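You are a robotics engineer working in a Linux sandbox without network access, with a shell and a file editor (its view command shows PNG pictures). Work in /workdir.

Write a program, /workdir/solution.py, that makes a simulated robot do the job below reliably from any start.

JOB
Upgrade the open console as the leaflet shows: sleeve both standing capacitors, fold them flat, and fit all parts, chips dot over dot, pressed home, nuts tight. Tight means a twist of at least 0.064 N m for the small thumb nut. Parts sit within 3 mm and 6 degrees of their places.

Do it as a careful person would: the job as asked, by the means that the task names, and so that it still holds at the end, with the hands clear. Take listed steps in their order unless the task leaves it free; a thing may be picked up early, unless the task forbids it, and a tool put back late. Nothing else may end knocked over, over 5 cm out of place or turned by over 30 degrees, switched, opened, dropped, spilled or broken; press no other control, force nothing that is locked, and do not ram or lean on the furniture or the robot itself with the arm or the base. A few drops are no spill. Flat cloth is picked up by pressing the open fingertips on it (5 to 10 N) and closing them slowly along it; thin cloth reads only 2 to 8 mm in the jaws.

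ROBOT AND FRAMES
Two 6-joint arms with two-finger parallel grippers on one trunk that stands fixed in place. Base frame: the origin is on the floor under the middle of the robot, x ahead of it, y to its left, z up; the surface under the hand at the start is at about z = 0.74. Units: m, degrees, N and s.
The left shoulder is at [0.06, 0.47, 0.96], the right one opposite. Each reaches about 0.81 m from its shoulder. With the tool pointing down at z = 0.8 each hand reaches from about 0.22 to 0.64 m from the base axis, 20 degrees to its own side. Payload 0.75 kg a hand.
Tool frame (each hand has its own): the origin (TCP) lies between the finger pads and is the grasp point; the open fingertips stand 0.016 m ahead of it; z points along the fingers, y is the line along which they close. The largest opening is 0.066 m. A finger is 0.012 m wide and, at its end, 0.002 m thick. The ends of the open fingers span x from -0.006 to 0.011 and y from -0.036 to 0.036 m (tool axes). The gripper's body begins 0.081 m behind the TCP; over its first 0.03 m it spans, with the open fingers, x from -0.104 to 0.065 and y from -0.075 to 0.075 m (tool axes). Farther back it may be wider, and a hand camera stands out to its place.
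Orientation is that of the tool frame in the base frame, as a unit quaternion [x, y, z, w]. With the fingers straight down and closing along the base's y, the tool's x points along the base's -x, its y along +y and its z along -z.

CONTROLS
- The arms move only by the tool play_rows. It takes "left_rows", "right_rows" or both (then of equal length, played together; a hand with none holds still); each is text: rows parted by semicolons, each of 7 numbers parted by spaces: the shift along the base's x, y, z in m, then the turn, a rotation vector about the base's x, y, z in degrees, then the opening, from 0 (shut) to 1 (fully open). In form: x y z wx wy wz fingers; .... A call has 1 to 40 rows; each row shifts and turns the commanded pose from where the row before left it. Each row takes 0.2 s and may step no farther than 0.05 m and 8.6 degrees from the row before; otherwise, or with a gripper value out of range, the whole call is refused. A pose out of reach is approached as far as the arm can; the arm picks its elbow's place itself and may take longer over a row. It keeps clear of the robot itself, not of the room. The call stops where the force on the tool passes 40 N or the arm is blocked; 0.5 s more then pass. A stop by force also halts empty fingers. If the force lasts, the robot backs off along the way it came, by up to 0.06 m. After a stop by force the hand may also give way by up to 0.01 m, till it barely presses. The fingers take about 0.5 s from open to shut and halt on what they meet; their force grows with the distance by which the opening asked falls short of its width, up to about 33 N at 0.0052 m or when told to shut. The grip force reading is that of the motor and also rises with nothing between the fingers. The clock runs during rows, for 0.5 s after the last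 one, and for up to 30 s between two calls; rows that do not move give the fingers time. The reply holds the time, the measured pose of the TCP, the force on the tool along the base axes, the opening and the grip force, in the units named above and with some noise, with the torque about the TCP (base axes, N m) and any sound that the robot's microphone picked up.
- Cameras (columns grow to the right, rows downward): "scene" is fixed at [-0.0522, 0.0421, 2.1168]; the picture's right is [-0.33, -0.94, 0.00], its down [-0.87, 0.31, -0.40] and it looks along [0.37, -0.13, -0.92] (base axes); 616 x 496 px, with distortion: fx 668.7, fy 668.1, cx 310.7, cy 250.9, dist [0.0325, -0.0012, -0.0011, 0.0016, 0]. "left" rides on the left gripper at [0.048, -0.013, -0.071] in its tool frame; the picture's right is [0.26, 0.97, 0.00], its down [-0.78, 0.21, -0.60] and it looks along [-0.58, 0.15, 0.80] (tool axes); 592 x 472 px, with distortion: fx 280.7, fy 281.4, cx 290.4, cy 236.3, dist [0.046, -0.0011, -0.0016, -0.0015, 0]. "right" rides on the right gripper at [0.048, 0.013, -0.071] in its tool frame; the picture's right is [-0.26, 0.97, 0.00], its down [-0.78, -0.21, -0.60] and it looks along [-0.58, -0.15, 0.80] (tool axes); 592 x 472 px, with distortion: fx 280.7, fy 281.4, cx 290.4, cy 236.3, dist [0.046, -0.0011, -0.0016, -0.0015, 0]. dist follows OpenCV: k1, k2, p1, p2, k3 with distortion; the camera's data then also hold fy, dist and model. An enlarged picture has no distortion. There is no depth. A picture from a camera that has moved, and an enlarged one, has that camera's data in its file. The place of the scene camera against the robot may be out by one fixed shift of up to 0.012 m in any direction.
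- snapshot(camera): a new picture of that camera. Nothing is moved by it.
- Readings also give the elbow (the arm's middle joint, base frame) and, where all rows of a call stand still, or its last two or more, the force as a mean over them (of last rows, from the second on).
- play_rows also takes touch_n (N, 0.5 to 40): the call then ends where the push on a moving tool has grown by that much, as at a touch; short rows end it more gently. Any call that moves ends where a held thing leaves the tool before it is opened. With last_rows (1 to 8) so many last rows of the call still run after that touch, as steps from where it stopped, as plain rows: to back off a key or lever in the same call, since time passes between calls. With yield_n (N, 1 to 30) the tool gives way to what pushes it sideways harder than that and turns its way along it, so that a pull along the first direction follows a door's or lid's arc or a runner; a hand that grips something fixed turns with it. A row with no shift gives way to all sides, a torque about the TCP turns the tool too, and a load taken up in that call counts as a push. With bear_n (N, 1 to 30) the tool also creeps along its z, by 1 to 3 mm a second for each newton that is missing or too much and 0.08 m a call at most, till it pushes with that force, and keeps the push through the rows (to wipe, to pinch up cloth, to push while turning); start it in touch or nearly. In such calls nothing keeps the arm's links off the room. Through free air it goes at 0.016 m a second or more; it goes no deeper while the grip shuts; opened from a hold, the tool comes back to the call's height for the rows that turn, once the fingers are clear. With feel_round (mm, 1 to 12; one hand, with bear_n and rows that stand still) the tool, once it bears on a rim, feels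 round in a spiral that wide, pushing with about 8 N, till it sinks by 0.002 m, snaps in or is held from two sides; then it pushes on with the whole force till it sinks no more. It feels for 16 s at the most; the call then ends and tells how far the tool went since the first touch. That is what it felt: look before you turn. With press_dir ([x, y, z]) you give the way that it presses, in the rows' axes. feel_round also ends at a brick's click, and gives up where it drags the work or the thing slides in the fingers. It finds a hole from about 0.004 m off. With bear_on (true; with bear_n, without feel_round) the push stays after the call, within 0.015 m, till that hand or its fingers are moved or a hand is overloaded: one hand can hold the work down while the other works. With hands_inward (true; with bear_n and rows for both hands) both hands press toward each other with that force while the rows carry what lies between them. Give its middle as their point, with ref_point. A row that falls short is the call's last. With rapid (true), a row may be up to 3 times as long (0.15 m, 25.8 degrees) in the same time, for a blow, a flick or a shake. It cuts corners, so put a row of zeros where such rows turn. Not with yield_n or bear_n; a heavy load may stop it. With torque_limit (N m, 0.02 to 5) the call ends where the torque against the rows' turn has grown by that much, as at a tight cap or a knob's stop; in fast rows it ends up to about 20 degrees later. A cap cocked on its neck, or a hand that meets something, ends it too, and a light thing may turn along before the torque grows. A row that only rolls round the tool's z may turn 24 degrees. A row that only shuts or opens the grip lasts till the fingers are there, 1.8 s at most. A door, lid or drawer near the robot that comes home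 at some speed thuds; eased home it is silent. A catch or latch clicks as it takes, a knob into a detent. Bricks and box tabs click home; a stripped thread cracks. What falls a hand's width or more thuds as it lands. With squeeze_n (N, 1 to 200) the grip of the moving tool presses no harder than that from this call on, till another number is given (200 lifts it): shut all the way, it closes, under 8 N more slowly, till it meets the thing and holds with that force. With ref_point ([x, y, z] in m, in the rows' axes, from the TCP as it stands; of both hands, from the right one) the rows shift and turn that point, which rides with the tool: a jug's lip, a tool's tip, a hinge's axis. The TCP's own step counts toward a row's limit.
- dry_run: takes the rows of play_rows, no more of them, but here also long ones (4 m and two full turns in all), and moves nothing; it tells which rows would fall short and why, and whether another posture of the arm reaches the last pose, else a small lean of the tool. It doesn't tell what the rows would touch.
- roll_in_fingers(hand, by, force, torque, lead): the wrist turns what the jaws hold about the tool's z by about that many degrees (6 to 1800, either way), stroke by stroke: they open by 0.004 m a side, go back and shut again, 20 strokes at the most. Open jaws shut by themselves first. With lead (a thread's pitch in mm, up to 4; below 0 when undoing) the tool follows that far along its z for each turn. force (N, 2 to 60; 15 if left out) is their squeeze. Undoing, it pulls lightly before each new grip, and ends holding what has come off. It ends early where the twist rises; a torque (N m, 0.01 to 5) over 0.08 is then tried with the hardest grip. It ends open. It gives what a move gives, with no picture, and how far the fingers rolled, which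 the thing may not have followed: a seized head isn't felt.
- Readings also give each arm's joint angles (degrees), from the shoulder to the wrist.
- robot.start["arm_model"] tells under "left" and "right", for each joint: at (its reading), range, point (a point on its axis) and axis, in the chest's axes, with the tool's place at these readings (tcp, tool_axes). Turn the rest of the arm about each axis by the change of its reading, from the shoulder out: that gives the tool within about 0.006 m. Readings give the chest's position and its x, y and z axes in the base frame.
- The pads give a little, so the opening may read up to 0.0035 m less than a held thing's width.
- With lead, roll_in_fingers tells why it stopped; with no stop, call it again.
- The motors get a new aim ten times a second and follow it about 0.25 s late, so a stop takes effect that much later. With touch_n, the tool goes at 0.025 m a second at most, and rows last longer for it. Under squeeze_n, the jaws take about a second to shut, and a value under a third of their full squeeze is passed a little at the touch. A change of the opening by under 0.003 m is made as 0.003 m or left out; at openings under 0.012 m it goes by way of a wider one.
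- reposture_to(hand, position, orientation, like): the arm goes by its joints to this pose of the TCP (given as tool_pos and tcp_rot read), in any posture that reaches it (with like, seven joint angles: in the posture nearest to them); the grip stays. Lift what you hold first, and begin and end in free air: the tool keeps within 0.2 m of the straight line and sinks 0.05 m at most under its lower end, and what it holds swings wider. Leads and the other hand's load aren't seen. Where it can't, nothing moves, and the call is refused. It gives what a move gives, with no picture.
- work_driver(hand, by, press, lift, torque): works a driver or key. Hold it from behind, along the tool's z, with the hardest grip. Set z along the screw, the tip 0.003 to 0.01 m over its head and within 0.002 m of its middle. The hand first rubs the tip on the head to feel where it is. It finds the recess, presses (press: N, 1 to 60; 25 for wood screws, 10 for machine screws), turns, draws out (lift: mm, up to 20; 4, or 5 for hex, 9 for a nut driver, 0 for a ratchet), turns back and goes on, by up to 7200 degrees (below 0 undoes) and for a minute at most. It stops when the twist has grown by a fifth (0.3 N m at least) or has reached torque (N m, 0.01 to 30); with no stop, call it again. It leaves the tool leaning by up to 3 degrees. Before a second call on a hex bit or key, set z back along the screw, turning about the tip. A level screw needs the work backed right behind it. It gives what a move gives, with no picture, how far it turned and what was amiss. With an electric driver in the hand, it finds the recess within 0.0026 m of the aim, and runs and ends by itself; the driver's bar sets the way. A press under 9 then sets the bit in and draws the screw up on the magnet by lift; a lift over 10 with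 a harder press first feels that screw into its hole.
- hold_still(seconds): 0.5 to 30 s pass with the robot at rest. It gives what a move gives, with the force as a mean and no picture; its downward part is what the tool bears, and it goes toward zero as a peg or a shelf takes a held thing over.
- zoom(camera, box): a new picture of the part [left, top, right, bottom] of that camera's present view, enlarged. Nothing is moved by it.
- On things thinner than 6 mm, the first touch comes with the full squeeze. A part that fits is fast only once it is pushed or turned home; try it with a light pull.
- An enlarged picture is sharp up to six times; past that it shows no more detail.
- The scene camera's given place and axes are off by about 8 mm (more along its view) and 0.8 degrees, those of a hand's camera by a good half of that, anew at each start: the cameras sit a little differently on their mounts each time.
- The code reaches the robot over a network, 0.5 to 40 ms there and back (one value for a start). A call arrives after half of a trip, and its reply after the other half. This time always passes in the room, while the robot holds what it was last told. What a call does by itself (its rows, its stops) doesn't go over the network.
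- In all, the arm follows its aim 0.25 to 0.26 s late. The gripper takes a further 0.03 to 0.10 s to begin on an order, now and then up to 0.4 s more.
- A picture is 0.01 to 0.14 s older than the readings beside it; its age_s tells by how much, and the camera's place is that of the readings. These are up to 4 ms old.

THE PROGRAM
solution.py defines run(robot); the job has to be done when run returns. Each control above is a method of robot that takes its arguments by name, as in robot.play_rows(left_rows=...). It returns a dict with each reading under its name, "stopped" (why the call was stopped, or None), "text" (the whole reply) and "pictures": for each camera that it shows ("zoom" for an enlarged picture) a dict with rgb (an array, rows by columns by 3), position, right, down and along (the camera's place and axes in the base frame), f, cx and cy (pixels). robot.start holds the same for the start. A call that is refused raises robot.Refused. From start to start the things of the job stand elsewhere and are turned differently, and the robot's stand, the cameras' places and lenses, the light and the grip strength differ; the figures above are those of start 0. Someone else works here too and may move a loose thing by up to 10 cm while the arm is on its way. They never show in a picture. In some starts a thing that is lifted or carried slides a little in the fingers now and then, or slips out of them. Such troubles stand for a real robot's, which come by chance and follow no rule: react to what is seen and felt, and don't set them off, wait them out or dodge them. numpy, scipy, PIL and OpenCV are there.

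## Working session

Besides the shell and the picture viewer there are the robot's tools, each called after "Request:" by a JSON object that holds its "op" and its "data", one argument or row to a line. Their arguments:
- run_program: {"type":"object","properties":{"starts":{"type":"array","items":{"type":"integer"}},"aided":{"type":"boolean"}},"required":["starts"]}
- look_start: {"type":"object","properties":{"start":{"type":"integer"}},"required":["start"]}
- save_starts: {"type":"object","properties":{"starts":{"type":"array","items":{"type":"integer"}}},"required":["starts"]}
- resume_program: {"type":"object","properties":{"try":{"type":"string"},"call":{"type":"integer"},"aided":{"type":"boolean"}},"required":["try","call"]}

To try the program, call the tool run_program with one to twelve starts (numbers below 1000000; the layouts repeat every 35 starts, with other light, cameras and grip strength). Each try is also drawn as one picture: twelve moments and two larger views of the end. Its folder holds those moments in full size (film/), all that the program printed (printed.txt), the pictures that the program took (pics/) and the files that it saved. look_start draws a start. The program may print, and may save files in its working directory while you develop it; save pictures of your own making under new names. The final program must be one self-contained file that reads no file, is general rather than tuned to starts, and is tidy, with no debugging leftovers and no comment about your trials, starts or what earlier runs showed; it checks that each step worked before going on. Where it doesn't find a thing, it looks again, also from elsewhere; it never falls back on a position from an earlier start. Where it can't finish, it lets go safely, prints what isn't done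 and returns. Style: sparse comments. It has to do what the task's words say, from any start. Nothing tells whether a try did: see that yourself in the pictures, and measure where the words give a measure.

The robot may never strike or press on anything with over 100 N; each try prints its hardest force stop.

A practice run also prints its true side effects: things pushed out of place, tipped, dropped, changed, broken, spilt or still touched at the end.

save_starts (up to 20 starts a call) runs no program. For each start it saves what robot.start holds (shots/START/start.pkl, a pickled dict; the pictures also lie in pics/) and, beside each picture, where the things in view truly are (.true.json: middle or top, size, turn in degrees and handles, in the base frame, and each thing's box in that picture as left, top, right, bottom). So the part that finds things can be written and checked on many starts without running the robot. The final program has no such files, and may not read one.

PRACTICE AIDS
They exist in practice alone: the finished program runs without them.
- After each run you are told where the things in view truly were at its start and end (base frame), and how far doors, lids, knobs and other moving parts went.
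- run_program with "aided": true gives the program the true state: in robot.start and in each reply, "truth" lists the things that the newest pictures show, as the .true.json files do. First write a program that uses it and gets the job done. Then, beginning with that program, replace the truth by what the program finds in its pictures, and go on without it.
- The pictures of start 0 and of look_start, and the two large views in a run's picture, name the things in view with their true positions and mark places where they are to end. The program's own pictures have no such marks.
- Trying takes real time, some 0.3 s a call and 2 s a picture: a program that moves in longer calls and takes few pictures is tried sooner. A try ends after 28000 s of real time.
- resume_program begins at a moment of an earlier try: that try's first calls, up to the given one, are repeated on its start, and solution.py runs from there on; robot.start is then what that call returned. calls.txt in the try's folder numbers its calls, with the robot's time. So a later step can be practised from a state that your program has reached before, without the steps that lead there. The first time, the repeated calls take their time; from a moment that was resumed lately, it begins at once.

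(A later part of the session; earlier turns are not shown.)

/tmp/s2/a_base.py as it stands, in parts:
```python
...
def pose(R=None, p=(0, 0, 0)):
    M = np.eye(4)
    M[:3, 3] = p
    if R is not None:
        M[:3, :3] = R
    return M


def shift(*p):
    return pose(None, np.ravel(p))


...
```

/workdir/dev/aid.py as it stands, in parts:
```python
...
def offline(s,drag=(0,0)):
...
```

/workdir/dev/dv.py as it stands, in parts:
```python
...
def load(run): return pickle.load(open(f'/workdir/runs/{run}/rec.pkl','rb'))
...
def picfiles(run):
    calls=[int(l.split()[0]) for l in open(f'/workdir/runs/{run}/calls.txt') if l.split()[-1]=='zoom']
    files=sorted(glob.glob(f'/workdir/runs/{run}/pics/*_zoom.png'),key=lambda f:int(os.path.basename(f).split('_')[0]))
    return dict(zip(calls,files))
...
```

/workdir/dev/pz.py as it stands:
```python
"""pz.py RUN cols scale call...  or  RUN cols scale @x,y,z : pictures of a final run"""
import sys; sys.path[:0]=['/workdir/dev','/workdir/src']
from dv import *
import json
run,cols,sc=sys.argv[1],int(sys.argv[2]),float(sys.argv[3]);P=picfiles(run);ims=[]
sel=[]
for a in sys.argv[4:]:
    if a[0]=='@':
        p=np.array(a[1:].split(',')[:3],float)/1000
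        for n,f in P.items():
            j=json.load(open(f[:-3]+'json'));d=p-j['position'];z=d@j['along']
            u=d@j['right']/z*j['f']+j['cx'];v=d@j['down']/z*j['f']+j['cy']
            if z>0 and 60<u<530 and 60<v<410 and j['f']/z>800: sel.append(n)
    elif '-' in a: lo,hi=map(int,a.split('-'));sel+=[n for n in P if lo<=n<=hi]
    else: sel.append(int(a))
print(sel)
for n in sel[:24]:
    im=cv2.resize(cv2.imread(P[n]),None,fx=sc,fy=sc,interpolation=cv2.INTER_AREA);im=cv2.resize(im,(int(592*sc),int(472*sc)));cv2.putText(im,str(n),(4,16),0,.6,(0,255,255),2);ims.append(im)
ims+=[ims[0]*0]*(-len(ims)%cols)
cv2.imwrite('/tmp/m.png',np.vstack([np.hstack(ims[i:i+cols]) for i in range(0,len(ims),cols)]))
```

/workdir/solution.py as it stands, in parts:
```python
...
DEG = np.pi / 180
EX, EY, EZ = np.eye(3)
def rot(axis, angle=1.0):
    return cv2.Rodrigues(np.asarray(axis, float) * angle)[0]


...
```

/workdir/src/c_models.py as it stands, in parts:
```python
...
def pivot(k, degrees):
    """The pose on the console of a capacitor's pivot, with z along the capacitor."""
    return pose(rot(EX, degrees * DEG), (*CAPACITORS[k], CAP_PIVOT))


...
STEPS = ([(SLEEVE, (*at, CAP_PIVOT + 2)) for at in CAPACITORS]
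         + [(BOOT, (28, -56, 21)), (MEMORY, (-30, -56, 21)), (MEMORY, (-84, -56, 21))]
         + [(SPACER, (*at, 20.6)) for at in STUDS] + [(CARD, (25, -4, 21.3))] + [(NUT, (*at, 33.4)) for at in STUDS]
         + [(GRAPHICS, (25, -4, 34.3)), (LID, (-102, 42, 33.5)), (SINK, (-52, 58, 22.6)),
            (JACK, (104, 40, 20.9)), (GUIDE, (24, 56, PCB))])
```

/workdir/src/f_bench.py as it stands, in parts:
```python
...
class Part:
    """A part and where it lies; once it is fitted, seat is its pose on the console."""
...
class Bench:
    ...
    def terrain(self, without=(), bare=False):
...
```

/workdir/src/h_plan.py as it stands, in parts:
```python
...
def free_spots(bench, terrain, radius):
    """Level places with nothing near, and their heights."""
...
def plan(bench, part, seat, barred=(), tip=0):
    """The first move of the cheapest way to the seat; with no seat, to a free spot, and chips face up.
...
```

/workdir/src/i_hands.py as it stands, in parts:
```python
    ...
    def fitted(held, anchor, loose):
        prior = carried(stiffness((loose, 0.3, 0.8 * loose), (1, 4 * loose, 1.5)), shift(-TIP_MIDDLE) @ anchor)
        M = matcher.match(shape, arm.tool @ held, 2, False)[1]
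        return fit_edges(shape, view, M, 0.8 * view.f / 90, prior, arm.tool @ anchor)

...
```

View /tmp/m.png

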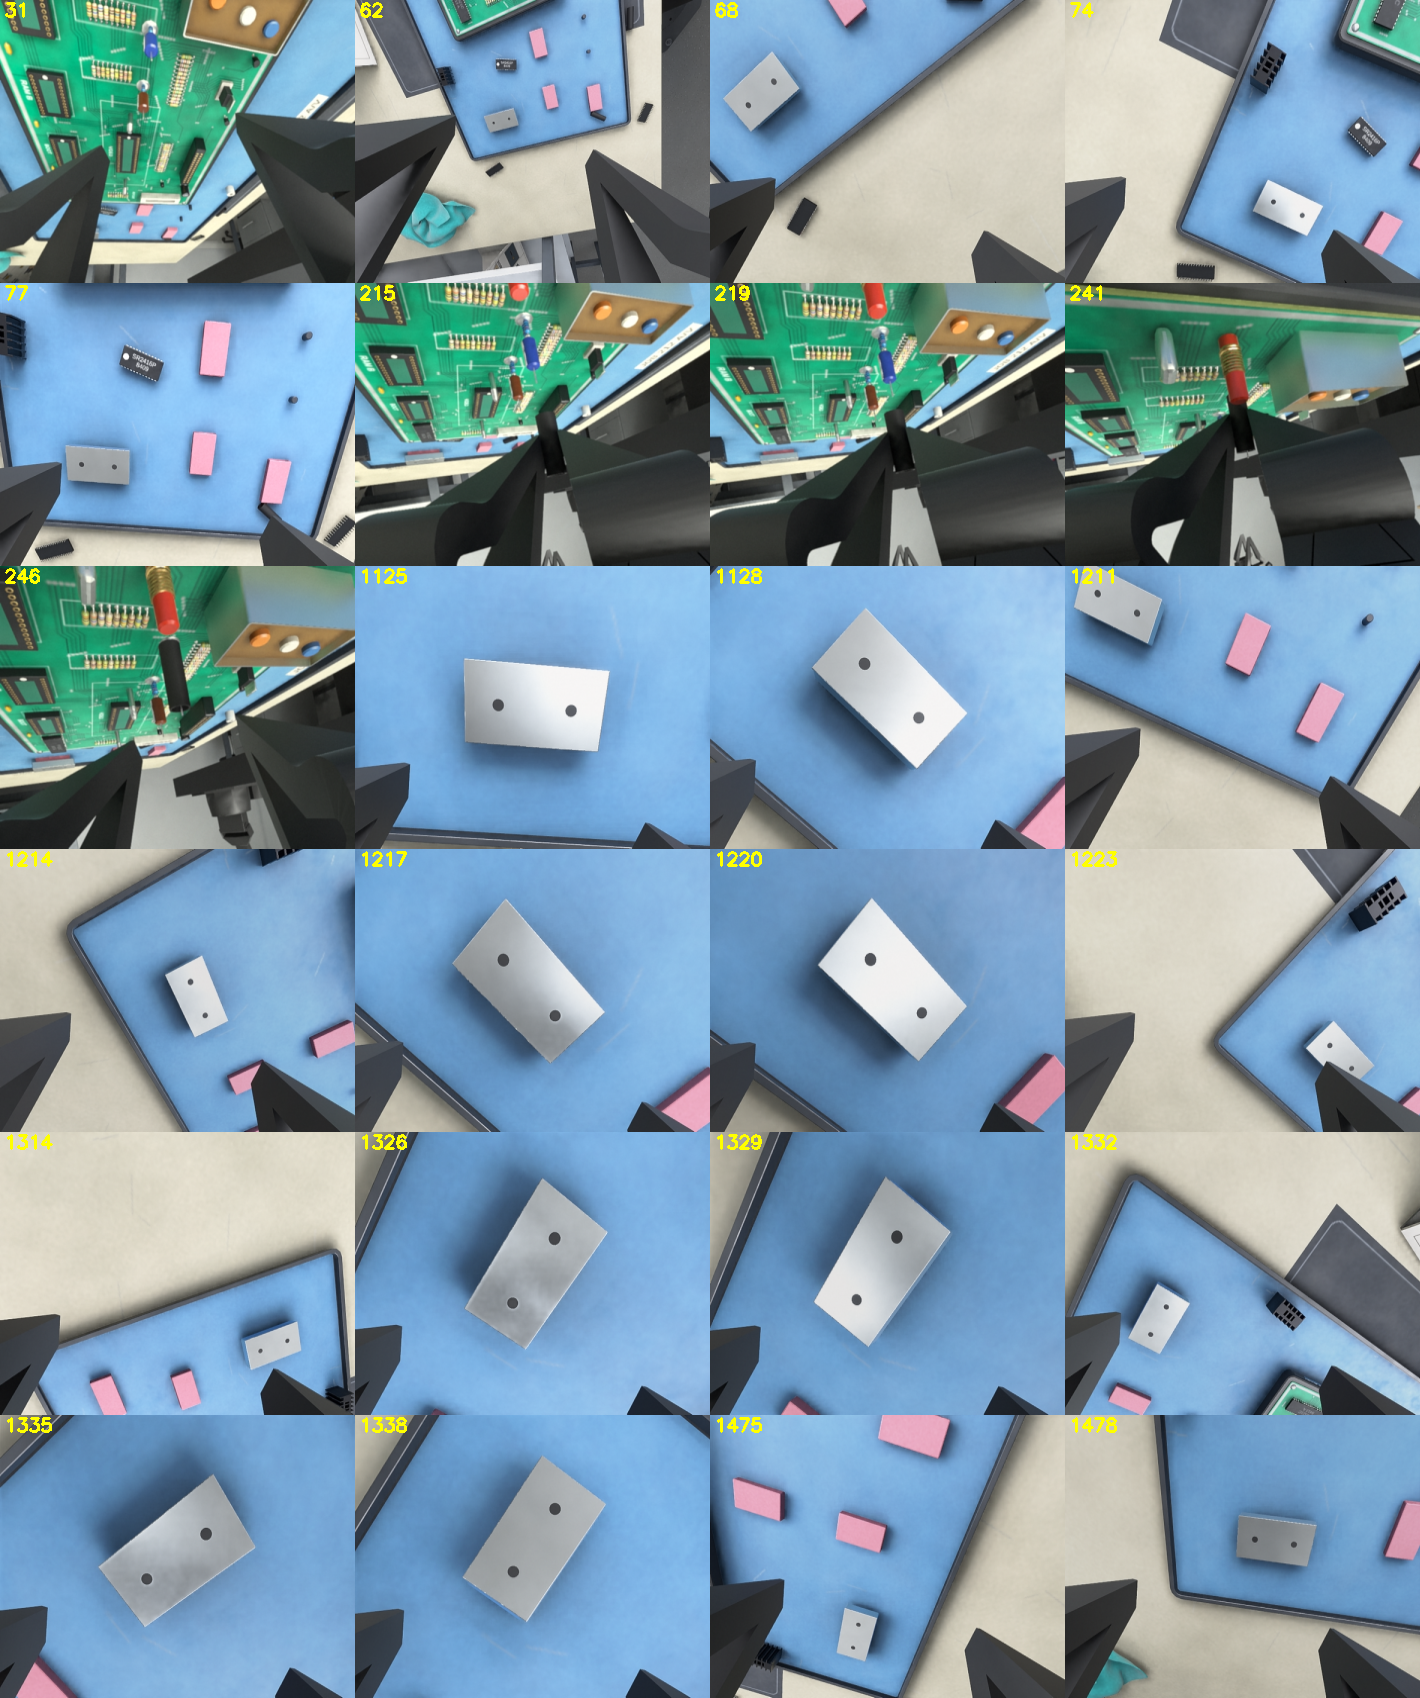

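Request:
{"op": "save_starts", "data": {
  "starts": [375,376,377,378,379,380,381,382,383,384]
}}

```text
shots/375: start.pkl, pics/000_scene.true.json, pics/000_right.true.json, pics/000_left.true.json
shots/376: start.pkl, pics/000_scene.true.json, pics/000_right.true.json, pics/000_left.true.json
shots/377: start.pkl, pics/000_scene.true.json, pics/000_right.true.json, pics/000_left.true.json
shots/378: start.pkl, pics/000_scene.true.json, pics/000_right.true.json, pics/000_left.true.json
shots/379: start.pkl, pics/000_scene.true.json, pics/000_right.true.json, pics/000_left.true.json
shots/380: start.pkl, pics/000_scene.true.json, pics/000_right.true.json, pics/000_left.true.json
shots/381: start.pkl, pics/000_scene.true.json, pics/000_right.true.json, pics/000_left.true.json
shots/382: start.pkl, pics/000_scene.true.json, pics/000_right.true.json, pics/000_left.true.json
shots/383: start.pkl, pics/000_scene.true.json, pics/000_right.true.json, pics/000_left.true.json
shots/384: start.pkl, pics/000_scene.true.json, pics/000_right.true.json, pics/000_left.true.json
```

```bash
cd /workdir; cat > dev/t76.py <<'E'
import sys; sys.path[:0]=['/workdir/dev','/workdir/src']
from aid import *
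import spy,time;spy.log=lambda *a:None
def state(s,n,console=None,drag=(0,0),turn=0):
    b=offline(s,drag);b.bumps=[];b.leaflet=b.mat@shift(200,0,-5)
    if console is not None: b.console=console
    b.console=b.console@pose(rot(EZ,turn*DEG))
    for k in range(n):
        p=next((p for p in b.loose if p.kind is STEPS[k][0]),None)
        if p: b.loose.remove(p)
        p=Part(STEPS[k][0],None);p.seat=shift(STEPS[k][1])
        if k<2 and n>1: b.folded=[True,True];p.seat=pivot(k,90)@shift(0,0,2)
        p.pose=b.console@p.seat;b.fitted.append(p)
    return b,next((p for p in b.loose if p.kind is STEPS[n][0]),None),b.console@shift(STEPS[n][1])
if __name__=='__main__':
  for c in (None,pose(rot(EZ,95*DEG),(463,-73,745)),pose(rot(EZ,95*DEG),(460,-70,745))):
    b,p,seat=state(4,11,c)
    print(np.round(free_spots(b,b.terrain([p]),p.kind.radius)).tolist())
    try: m=plan(b,p,seat);print(m.arm.side,m.final,m.target[:3,3])
    except NoHold as e: print(e)
E
python3 dev/t76.py; python3 dev/pz.py 022_start424 4 0.6 950-1045
```

```text
[[350.0, -104.0, 745.0], [492.0, 128.0, 745.0], [350.0, -140.0, 745.0], [400.0, 314.0, 740.0], [400.0, -258.0, 745.0]]
left False [ 350. -104.  745.]
[[494.0, 116.0, 745.0], [364.0, -258.0, 745.0], [400.0, 314.0, 740.0]]
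no way to hold the modulator lid
[[494.0, 118.0, 745.0], [364.0, -258.0, 745.0], [400.0, 314.0, 740.0], [398.0, -258.0, 745.0]]
no way to hold the modulator lid
[950, 959, 962, 970, 973, 976, 979, 983, 986, 995, 996, 999, 1000, 1018, 1027, 1035, 1042, 1045]
```

View /tmp/m.png

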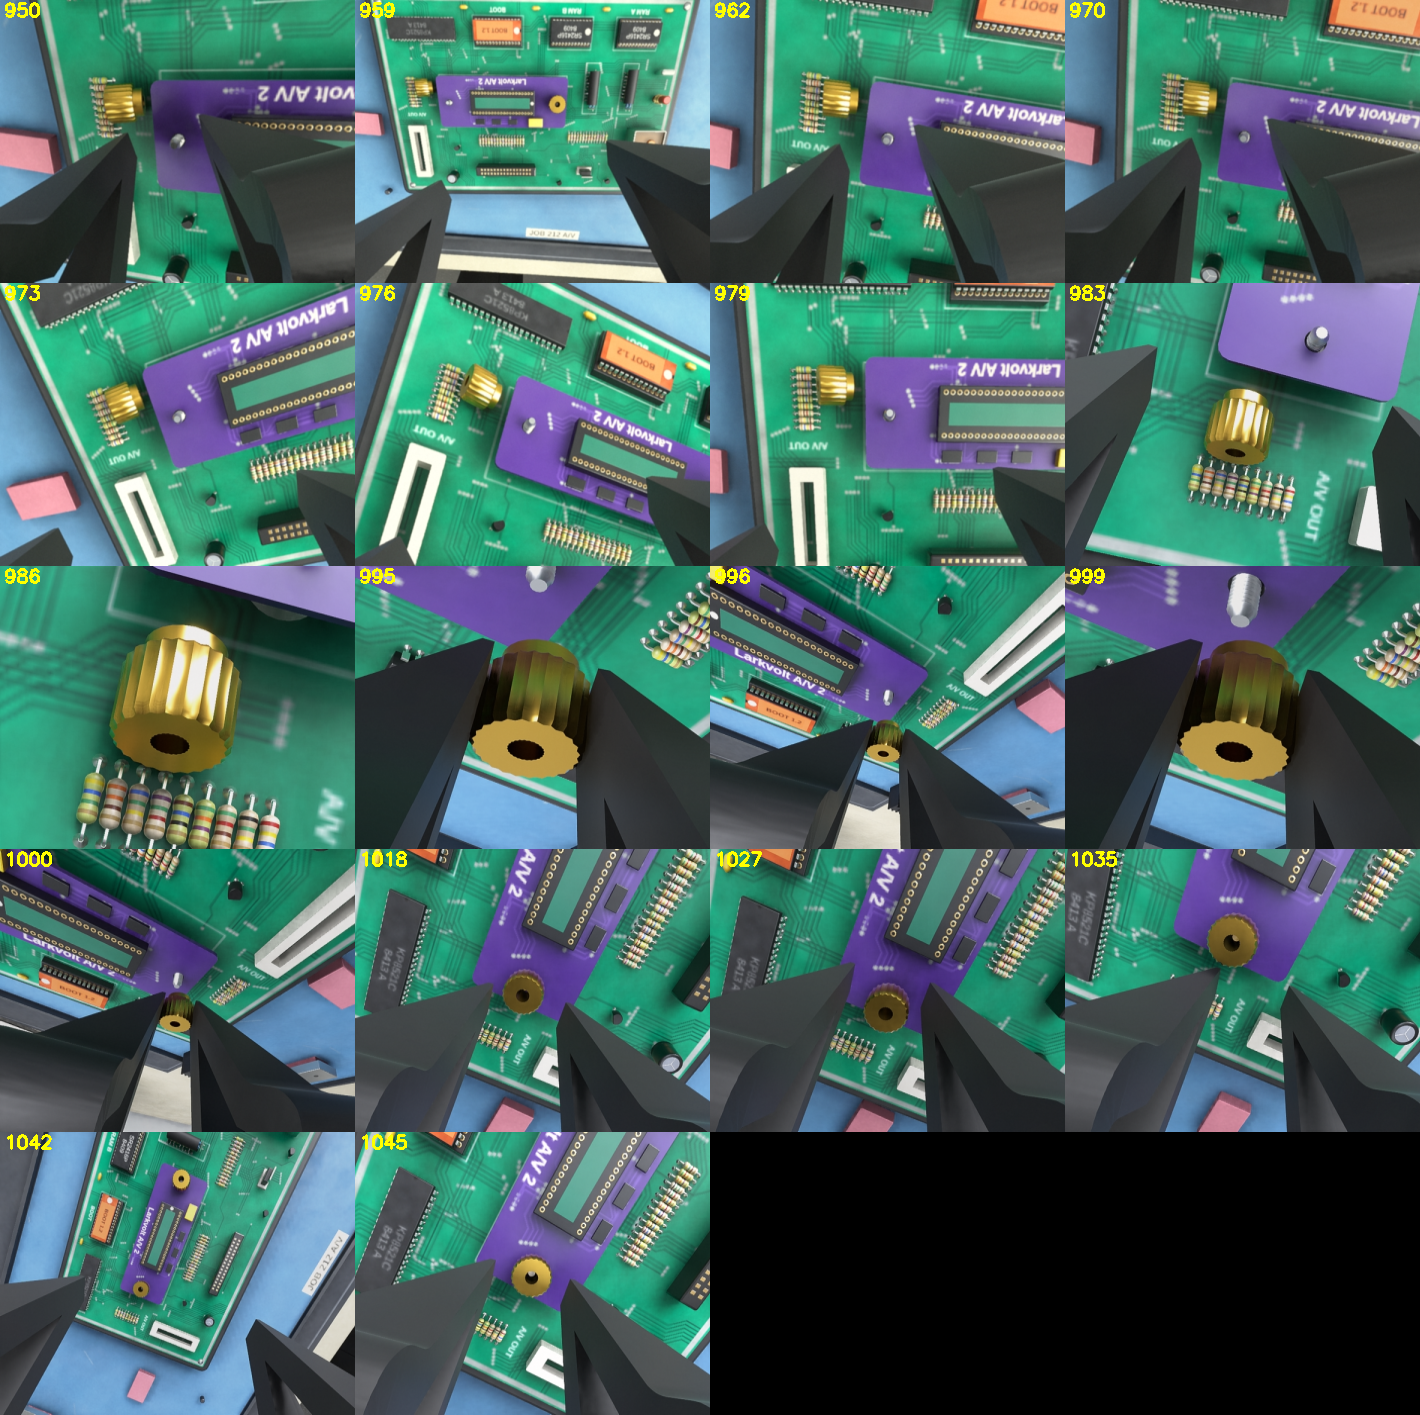

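```bash
cd /workdir; sed -n 1014,1072p runs/022_start424/calls.txt | awk '{printf "%s:%s:%s ",$1,$2,substr($4,1,1)}'; echo; python3 - <<'E'
import sys; sys.path[:0]=['/workdir/dev','/workdir/src']
from dv import *
import json
P=picfiles('022_start424')
for n in (1018,1027,1035,1045,1074):
    print(n,json.load(open(P[n][:-3]+'json')))
E
python3 dev/pz.py 022_start424 3 0.8 1018 1027 1035 1045 1074 1077; grep -h "stroke\|twist" runs/020_start3[01]/log.txt | grep -B1 -A0 -n "stroke" | grep stroke | cut -c1-120 | head -40
```

```text
1014:1558.4:r 1015:1567.3:p 1016:1569.2:p 1017:1570.3:h 1018:1570.3:z 1019:1571.8:p 1020:1572.8:p 1021:1573.7:p 1022:1575.4:p 1023:1579.1:p 1024:1580.3:p 1025:1584.0:p 1026:1585.0:h 1027:1585.0:z 1028:1586.2:p 1029:1587.1:p 1030:1589.0:p 1031:1592.8:p 1032:1593.9:p 1033:1597.7:p 1034:1598.7:h 1035:1598.7:z 1036:1600.9:p 1037:1601.9:p 1038:1603.2:p 1039:1604.0:r 1040:1605.8:p 1041:1606.8:h 1042:1606.8:z 1043:1611.1:p 1044:1612.1:h 1045:1612.2:z 1046:1613.3:p 1047:1614.2:p 1048:1615.2:p 1049:1616.8:p 1050:1618.3:p 1051:1619.6:p 1052:1621.1:p 1053:1622.5:p 1054:1624.0:p 1055:1625.5:p 1056:1627.0:p 1057:1628.6:p 1058:1630.1:p 1059:1631.6:p 1060:1633.1:p 1061:1634.7:p 1062:1636.2:p 1063:1637.7:p 1064:1639.2:p 1065:1640.8:p 1066:1642.3:p 1067:1643.8:p 1068:1645.1:p 1069:1646.5:p 1070:1647.8:p 1071:1651.8:p 1072:1655.0:p 
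1018 {'position': [0.4654, -0.0225, 0.8966], 'right': [-0.909, -0.4084, -0.0831], 'down': [-0.3999, 0.7983, 0.4504], 'along': [-0.1175, 0.4426, -0.889], 'f': 539.2, 'cx': 298.7, 'cy': 340.5, 'age_s': 0.024}
1027 {'position': [0.4677, -0.0261, 0.8804], 'right': [-0.9064, -0.4139, -0.0839], 'down': [-0.4057, 0.7981, 0.4456], 'along': [-0.1175, 0.4379, -0.8913], 'f': 527.7, 'cx': 312.1, 'cy': 304.6, 'age_s': 0.056}
1035 {'position': [0.4633, -0.0227, 0.8712], 'right': [-0.9086, -0.4099, -0.0796], 'down': [-0.3983, 0.7937, 0.4597], 'along': [-0.1252, 0.4494, -0.8845], 'f': 484.0, 'cx': 323.6, 'cy': 303.6, 'age_s': 0.041}
1045 {'position': [0.4782, -0.0215, 0.9014], 'right': [-0.8746, -0.4849, -0.0063], 'down': [-0.4594, 0.8241, 0.3314], 'along': [-0.1555, 0.2927, -0.9435], 'f': 553.2, 'cx': 304.5, 'cy': 331.8, 'age_s': 0.049}
1074 {'position': [0.2575, -0.2872, 0.8703], 'right': [0.7374, 0.6739, 0.0452], 'down': [0.5579, -0.6454, 0.5217], 'along': [0.3807, -0.3596, -0.8519], 'f': 636.1, 'cx': 304.9, 'cy': 401.8, 'age_s': 0.051}
[1018, 1027, 1035, 1045, 1074, 1077]
1:[578 817s] stroke 0.0 [-0.28 -2.    2.2 ] 14.1 drift [-0.48  0.1  -0.22]
2:[585 830s] stroke 300.0 [-0.01 -1.77  2.46] 14.0 drift [-2.6   0.91 -0.26]
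3:[592 842s] stroke 600.0 [ 0.22 -2.77  2.61] 14.0 drift [-3.3  -0.33 -0.47]
4:[599 855s] stroke 900.0 [-0.14 -1.38  3.16] 13.9 drift [-2.98  0.25  0.02]
5:[606 868s] stroke 1200.0 [ 0.3  -2.48  2.37] 14.1 drift [-2.76  0.09 -0.19]
6:[613 880s] stroke 1500.0 [ 0.3  -0.68  4.2 ] 13.9 drift [-2.25 -0.38 -0.16]
25:[674 972s] stroke 0.0 [ 0.48 -1.85  3.35] 13.6 drift [-2.01 -1.22  0.05]
26:[681 985s] stroke 300.0 [ 0.44 -1.33  4.28] 13.7 drift [ 0.24 -0.63  0.18]
27:[688 998s] stroke 600.0 [ 0.53 -2.    3.31] 13.9 drift [-1.74 -1.27  0.1 ]
28:[695 1011s] stroke 900.0 [ 0.43 -1.2   4.14] 13.4 drift [-0.1  -0.73  0.24]
29:[702 1024s] stroke 1200.0 [ 0.28 -1.87  3.91] 13.7 drift [-0.84 -0.89 -0.09]
30:[709 1037s] stroke 1500.0 [0.1  0.16 6.64] 13.3 drift [-0.3  -0.81  0.24]
56:[740 1084s] stroke 1800.0 [ 0.09 -0.84  5.71] 13.2 drift [-0.34 -0.58  0.11]
70:[649 972s] stroke 0.0 [-0.03  0.56  5.51] 13.7 drift [ 0.29 -0.13  0.07]
71:[656 985s] stroke 300.0 [ 0.68 -0.73  4.36] 13.7 drift [-0.17 -0.38 -0.15]
72:[663 998s] stroke 600.0 [ 1.02 -1.85  3.28] 13.7 drift [-1.44 -1.03 -0.2 ]
73:[670 1013s] stroke 900.0 [ 0.83 -2.05  3.22] 14.0 drift [-2.58 -1.48  0.13]
74:[677 1026s] stroke 1200.0 [ 0.48 -0.4   3.85] 14.0 drift [-2.26 -0.94 -0.14]
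75:[684 1040s] stroke 1500.0 [ 0.55 -1.18  2.78] 13.3 drift [-3.05 -1.35 -0.15]
103:[717 1090s] stroke 1800.0 [ 0.9  -2.41  0.96] 13.7 drift [-3.33 -1.72 -0.24]
110:[798 1224s] stroke 0.0 [ 0.52 -0.78  3.33] 13.7 drift [-17.1   -2.42   0.09]
111:[805 1237s] stroke 300.0 [ 0.06 -0.35  3.85] 13.7 drift [-16.25  -2.84   0.07]
112:[812 1251s] stroke 600.0 [ 0.19 -1.57  2.6 ] 13.7 drift [-16.47  -2.9   -0.06]
113:[819 1265s] stroke 900.0 [ 0.5 -1.7  3.2] 13.7 drift [-16.24  -3.3   -0.06]
114:[826 1279s] stroke 1200.0 [ 0.12 -0.79  3.74] 13.7 drift [-15.68  -3.57  -0.07]
115:[833 1292s] stroke 1500.0 [ 0.25 -0.94  3.74] 13.3 drift [-15.89  -3.54   0.03]
141:[864 1340s] stroke 1800.0 [ 0.59 -1.87  2.  ] 13.3 drift [-15.97  -3.51   0.02]
```

View /tmp/m.png

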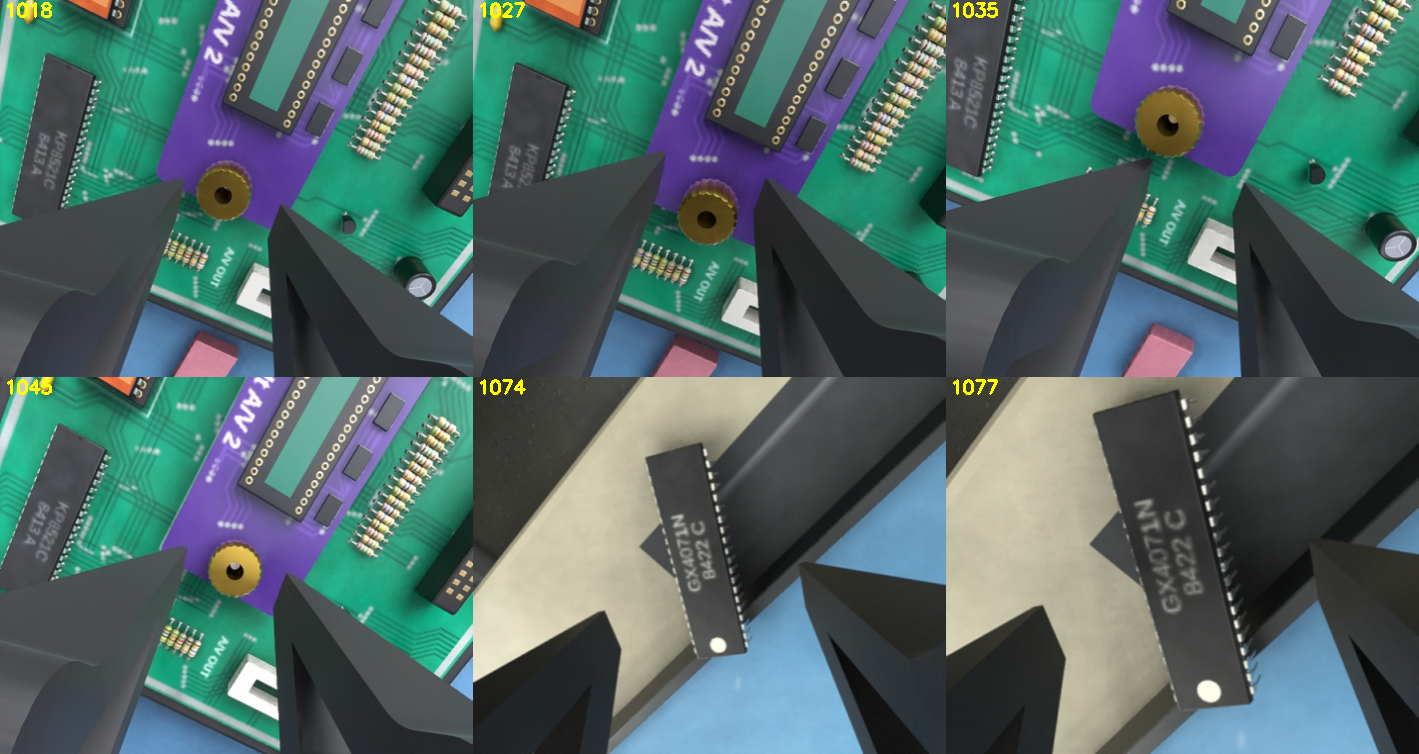

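```bash
cd /workdir; ls; ls runs 2>/dev/null | tail -30; diff solution.py old/solution_022.py && echo same; wc -l solution.py
```

```text
build.py
dev
mont.py
old
pics
runs
shots
solution.py
src
start0
tmp
015_start21
015_start22
015_start23
015_start24
015_start3
016_start15
020_start15
020_start25
020_start26
020_start27
020_start28
020_start29
020_start30
020_start31
020_start32
020_start33
020_start34
021_start15
022_start400
022_start403
022_start406
022_start409
022_start412
022_start414
022_start418
022_start421
022_start424
022_start427
022_start430
022_start433
same
2908 solution.py
```

```bash
cd /workdir; cat src/h_plan.py
```

```text
from g_sight import *


# ---------------------------------------------------------------- choosing how to hold a part

TIP_CORNERS = np.array([[x, y, TIP] for x in (-2, 8.8) for y in (0, 2)])
HAND_OUTLINE = np.concatenate([corners((-38, -75, -111), (38, 75, -79)), corners((-106, -24, -140), (-45, 24, -93)),
                               corners((38, -28, -95), (62, 28, -66)), corners((-42, -42, -240), (42, 42, -130))])
MARGINS = ((5.0, 0.0), (3.0, 0.25), (1.6, 0.7))


class NoHold(Trouble):
    """The fingers have no room at a part."""


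def hand_cost(arm, tools, terrain, gap, rise=30.0, lean_cost=0.7):
    """How awkward each tool pose is, coming down from above; infinite where it can't be done."""
    cost = np.full(len(tools), np.inf)
    lean = np.arccos(np.clip(-tools[:, 2, 2], -1, 1))
    k = np.flatnonzero(lean < 72 * DEG)
    q, raised = arm.solve(tools[k]), arm.solve(shift(0, 0, rise) @ tools[k])
    fine = arm.reaches(q, 0.5 * DEG) & arm.reaches(raised, 0.5 * DEG)
    k, q = k[fine], q[fine]
    fine = terrain.over(tools[k], HAND_OUTLINE, True) > 4
    k, q = k[fine], q[fine] / DEG
    room = terrain.body_room(tools[k], gap)
    strain = (np.maximum(56 - q[:, 2], 0) / 24) ** 2 + (np.maximum(np.abs(q[:, 3]) - 50, 0) / 60) ** 2
    strain += 3 * np.maximum(0.17 - unit(tools[k, :3, :3] @ (arm.mount[:3, 3] - TIP_MIDDLE))[:, 2], 0)
    strain += (np.maximum(32 - q[:, 4], 0) / 18) ** 2 + (np.maximum(np.abs(q[:, 5]) - 120, 0) / 80) ** 2
    cost[k] = np.where(room > 4, strain + lean_cost * (lean[k] / (45 * DEG)) ** 2 + 3 / np.maximum(room, 1), np.inf)
    return cost


class Chances:
    """The cost of each hold on a part at one pose, and which of its like poses and which opening that takes."""

    def __init__(self, arm, kind, M, terrain, seat=False, floor=None, lean_cost=0.7):
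        G, poor, grips = kind.holds()
        widths = np.array([g.width for g in grips])
        likes = M @ kind.likes[::1 if floor is None or not kind.round else 2]
        self.pose, self.likes = M, likes
        self.cost = np.full(poor.shape, np.inf)
        self.like, self.margin = np.zeros(poor.shape, int), np.zeros(poor.shape)
        for width in np.unique(widths):
            ways = np.flatnonzero((widths == width) & [g.fits or not seat for g in grips])
            tools = (likes[:, None] @ G[ways, 4]).reshape(-1, 4, 4)
            coarse = hand_cost(arm, tools, terrain, min(width + 10, JAWS), lean_cost=lean_cost)
            coarse = (coarse + 3 * np.abs(tools[:, 2, 1]) * kind.round).reshape(len(likes), -1)
            for rank in np.argsort(coarse, 0)[:1 if floor is not None else 10]:
                use = np.isfinite(coarse[rank, np.arange(len(ways))])
                if use.any():
                    self._weigh(ways[use], rank[use], coarse[rank[use], np.flatnonzero(use)], G, width, terrain, floor)

    def _weigh(self, ways, like, coarse, G, width, terrain, floor):
        tools = (self.likes[like][:, None] @ G[ways]).reshape(-1, 4, 4)
        if floor is not None:
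            tips = np.concatenate(both_fingers(TIP_CORNERS, width + 10))
            rooms = [np.min(tools[:, 2, :3] @ tips.T, 1) + tools[:, 2, 3] - floor]
        else:
            swept = [terrain.tip_room(tools, min(width + 2 * m, JAWS)) for m in (0, 1.6, 3.2, 5, 6.6)]
            rooms = [np.min(swept[:n], 0) for n in (5, 4, 3)]
        for room, (margin, extra) in zip(rooms, MARGINS):
            cost = np.where(room > -0.2, extra + 0.3 / (np.maximum(room, 0) + 0.7), np.inf).reshape(len(ways), -1)
            cost = cost + coarse[:, None]
            better = cost < self.cost[ways]
            for mine, new in ((self.cost, cost), (self.like, like[:, None]), (self.margin, margin)):
                mine[ways] = np.where(better, new, mine[ways])


class Move:
    """One hold on a part, from where it lies to its seat or to a free spot."""

    def __init__(self, arm, part, start, end, index, final):
        G, _, grips = part.kind.holds()
        self.arm, self.final = arm, final
        self.axis, self.width = grips[index[0]].axis, grips[index[0]].width
        self.like = inv(start.pose) @ start.likes[start.like[index]]
        self.hold = inv(part.pose @ self.like) @ start.pose @ self.like @ G[index]
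        self.target = end.likes[end.like[index]]
        self.openings = [min(self.width + 2 * c.margin[index], JAWS) for c in (start, end)]


def free_spots(bench, terrain, radius):
    """Level places with nothing near, and their heights."""
    grid = np.stack(np.meshgrid(np.arange(200, 640, 2.0), np.arange(-520, 440, 2.0), indexing='ij'), -1)
    height = terrain.height(grid)
    usable = grid[..., 0] > bench.mat[0, 3] - 186
    for bump in bench.bumps:
        usable &= norm(grid - bump[:2]) > 35
    room = np.max([2 * cv2.distanceTransform(((height == z) & usable).astype(np.uint8), cv2.DIST_L2, 5)
                   for z in (FLOOR, TABLE)], 0)
    spots = []
    for wish in ((330, 0), (340, 130), (340, -140), (400, 230), (400, -260)):
        cost = norm(grid - wish) + 25 * (height == TABLE) + 4 * np.maximum(radius + 22 - room, 0)
        i, j = np.unravel_index(np.argmin(np.where(room > radius + 7, cost, np.inf)), cost.shape)
        if room[i, j] > radius + 7 and all(norm(grid[i, j] - s[:2]) > 30 for s in spots):
            spots.append(np.r_[grid[i, j], height[i, j]])
    return spots


def resting_places(bench, kind, terrain, headings=12):
    return [(pose(rot(EZ, turn * 2 * np.pi / headings), spot) @ rest, spot[2]) for spot in free_spots(bench, terrain, kind.radius)
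            for rest in kind.releases for turn in range(1 if kind.round and abs(rest[2, 2]) > 0.9 else headings)]


def place_for_load(bench, arm):
    """A pose on a free spot at which the part can be let go as it is held."""
    kind, terrain = arm.load.kind, bench.terrain()
    targets = [M @ like for M, _ in resting_places(bench, kind, terrain, 24) for like in kind.likes]
    odd, R = len(targets), (arm.tool @ arm.held)[:3, :3]
    targets += [shift(spot) @ kind.laid(R) for spot in free_spots(bench, terrain, kind.radius)]
    targets = np.reshape(targets, (-1, 4, 4))
    tools = targets @ inv(arm.held)
    cost = hand_cost(arm, tools, terrain, arm.gap + 8) + norm(tools[:, :3, 3] - arm.tips) / 500 - 0.3 * targets[:, 2, 2]
    cost[odd:] += 4
    near = np.argsort(cost)[:300]
    cost = cost[near] + np.maximum(-terrain.tip_room(tools[near], arm.gap + 8), 0)
    if not np.isfinite(cost.min(initial=np.inf)):
        raise Trouble(f'no place for the {kind.name}')
    return targets[near[np.argmin(cost)]]


def plan(bench, part, seat, barred=(), tip=0):
    """The first move of the cheapest way to the seat; with no seat, to a free spot, and chips face up.

    Where the hand has no room square to the part, the closing fingers may tip it towards the robot by tip degrees.
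    """
    kind, terrain = part.kind, bench.terrain([part])
    lean_cost = 2.0 if kind is NUT else 0.7
    G, poor, grips = kind.holds()
    if kind is CARD and seat is None:
        # A hold by the edges would also pinch what lies under the card.
        poor = poor + [[3.0 * (grip.width > 30)] for grip in grips]
    tipped = shift(part.middle) @ pose(rot(EY, -tip * DEG)) @ shift(-part.middle) @ part.pose
    starts = [Chances(arm, kind, tipped, terrain) for arm in bench.arms]
    if tip < 20 and not any(np.isfinite(start.cost + poor).any() for start in starts):
        return plan(bench, part, seat, barred, tip + 10)
    for start, arm in zip(starts, bench.arms):
        for side, tool in barred:
            near = np.einsum('ij,...ij', tool[:3, :3], start.likes[start.like][..., :3, :3] @ G[..., :3, :3]) > 2.9
            start.cost = start.cost + 1.5 * near * (side == arm.side)
    ends = [] if seat is None else [Chances(arm, kind, seat, terrain, True, lean_cost=lean_cost) for arm in bench.arms]
    choices = [(starts[a].cost + poor + end.cost, a, end, True) for a, end in enumerate(ends)]
    if min([c[0].min() for c in choices], default=np.inf) > 4.0:
        places = resting_places(bench, kind, bench.terrain() if seat is None and kind not in CHIPS else terrain)
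        stages = [[Chances(arm, kind, M, terrain, floor=floor) for arm in bench.arms] for M, floor in places]
        costs = np.array([[c.cost for c in stage] for stage in stages]).reshape(-1, 2, *poor.shape)
        direct = np.array([end.cost for end in ends]) if ends else np.inf
        left = np.array([0 if seat is None and (kind not in (*CHIPS, CARD) or M[2, 2] > 0.9) else np.inf for M, _ in places])
        fees = np.array([0.0 if kind.steady(M) else 0.8 for M, _ in places])
        left = left + fees
        for _ in range(3):
            onward = np.minimum(direct, np.min(costs + left[:, None, None, None], 0, initial=np.inf))
            left = np.minimum(left, 1.2 + fees + np.min(costs + poor + onward, (1, 2, 3)))
        choices += [(starts[a].cost + poor + stage[a].cost + rest, a, stage[a], False)
                    for stage, rest in zip(stages, left) for a in (0, 1)]
    cost, a, end, final = min(choices, key=lambda c: c[0].min(), default=(np.array(np.inf), 0, None, False))
    if not np.isfinite(cost.min()):
        raise NoHold(f'no way to hold the {kind.name}')
    index = np.unravel_index(np.argmin(cost), cost.shape)
    spy.log('plan', kind.name, bench.arms[a].side, 'final' if final else 'stage', f'tipped {tip}' * (tip > 0), cost.min(), starts[a].cost[index], poor[index], end.cost[index], 'tip', apply(G[index], TIP_MIDDLE), 'z', G[index][:3, 2], 'y', G[index][:3, 1])  #dev
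    return Move(bench.arms[a], part, starts[a], end, index, final)
```

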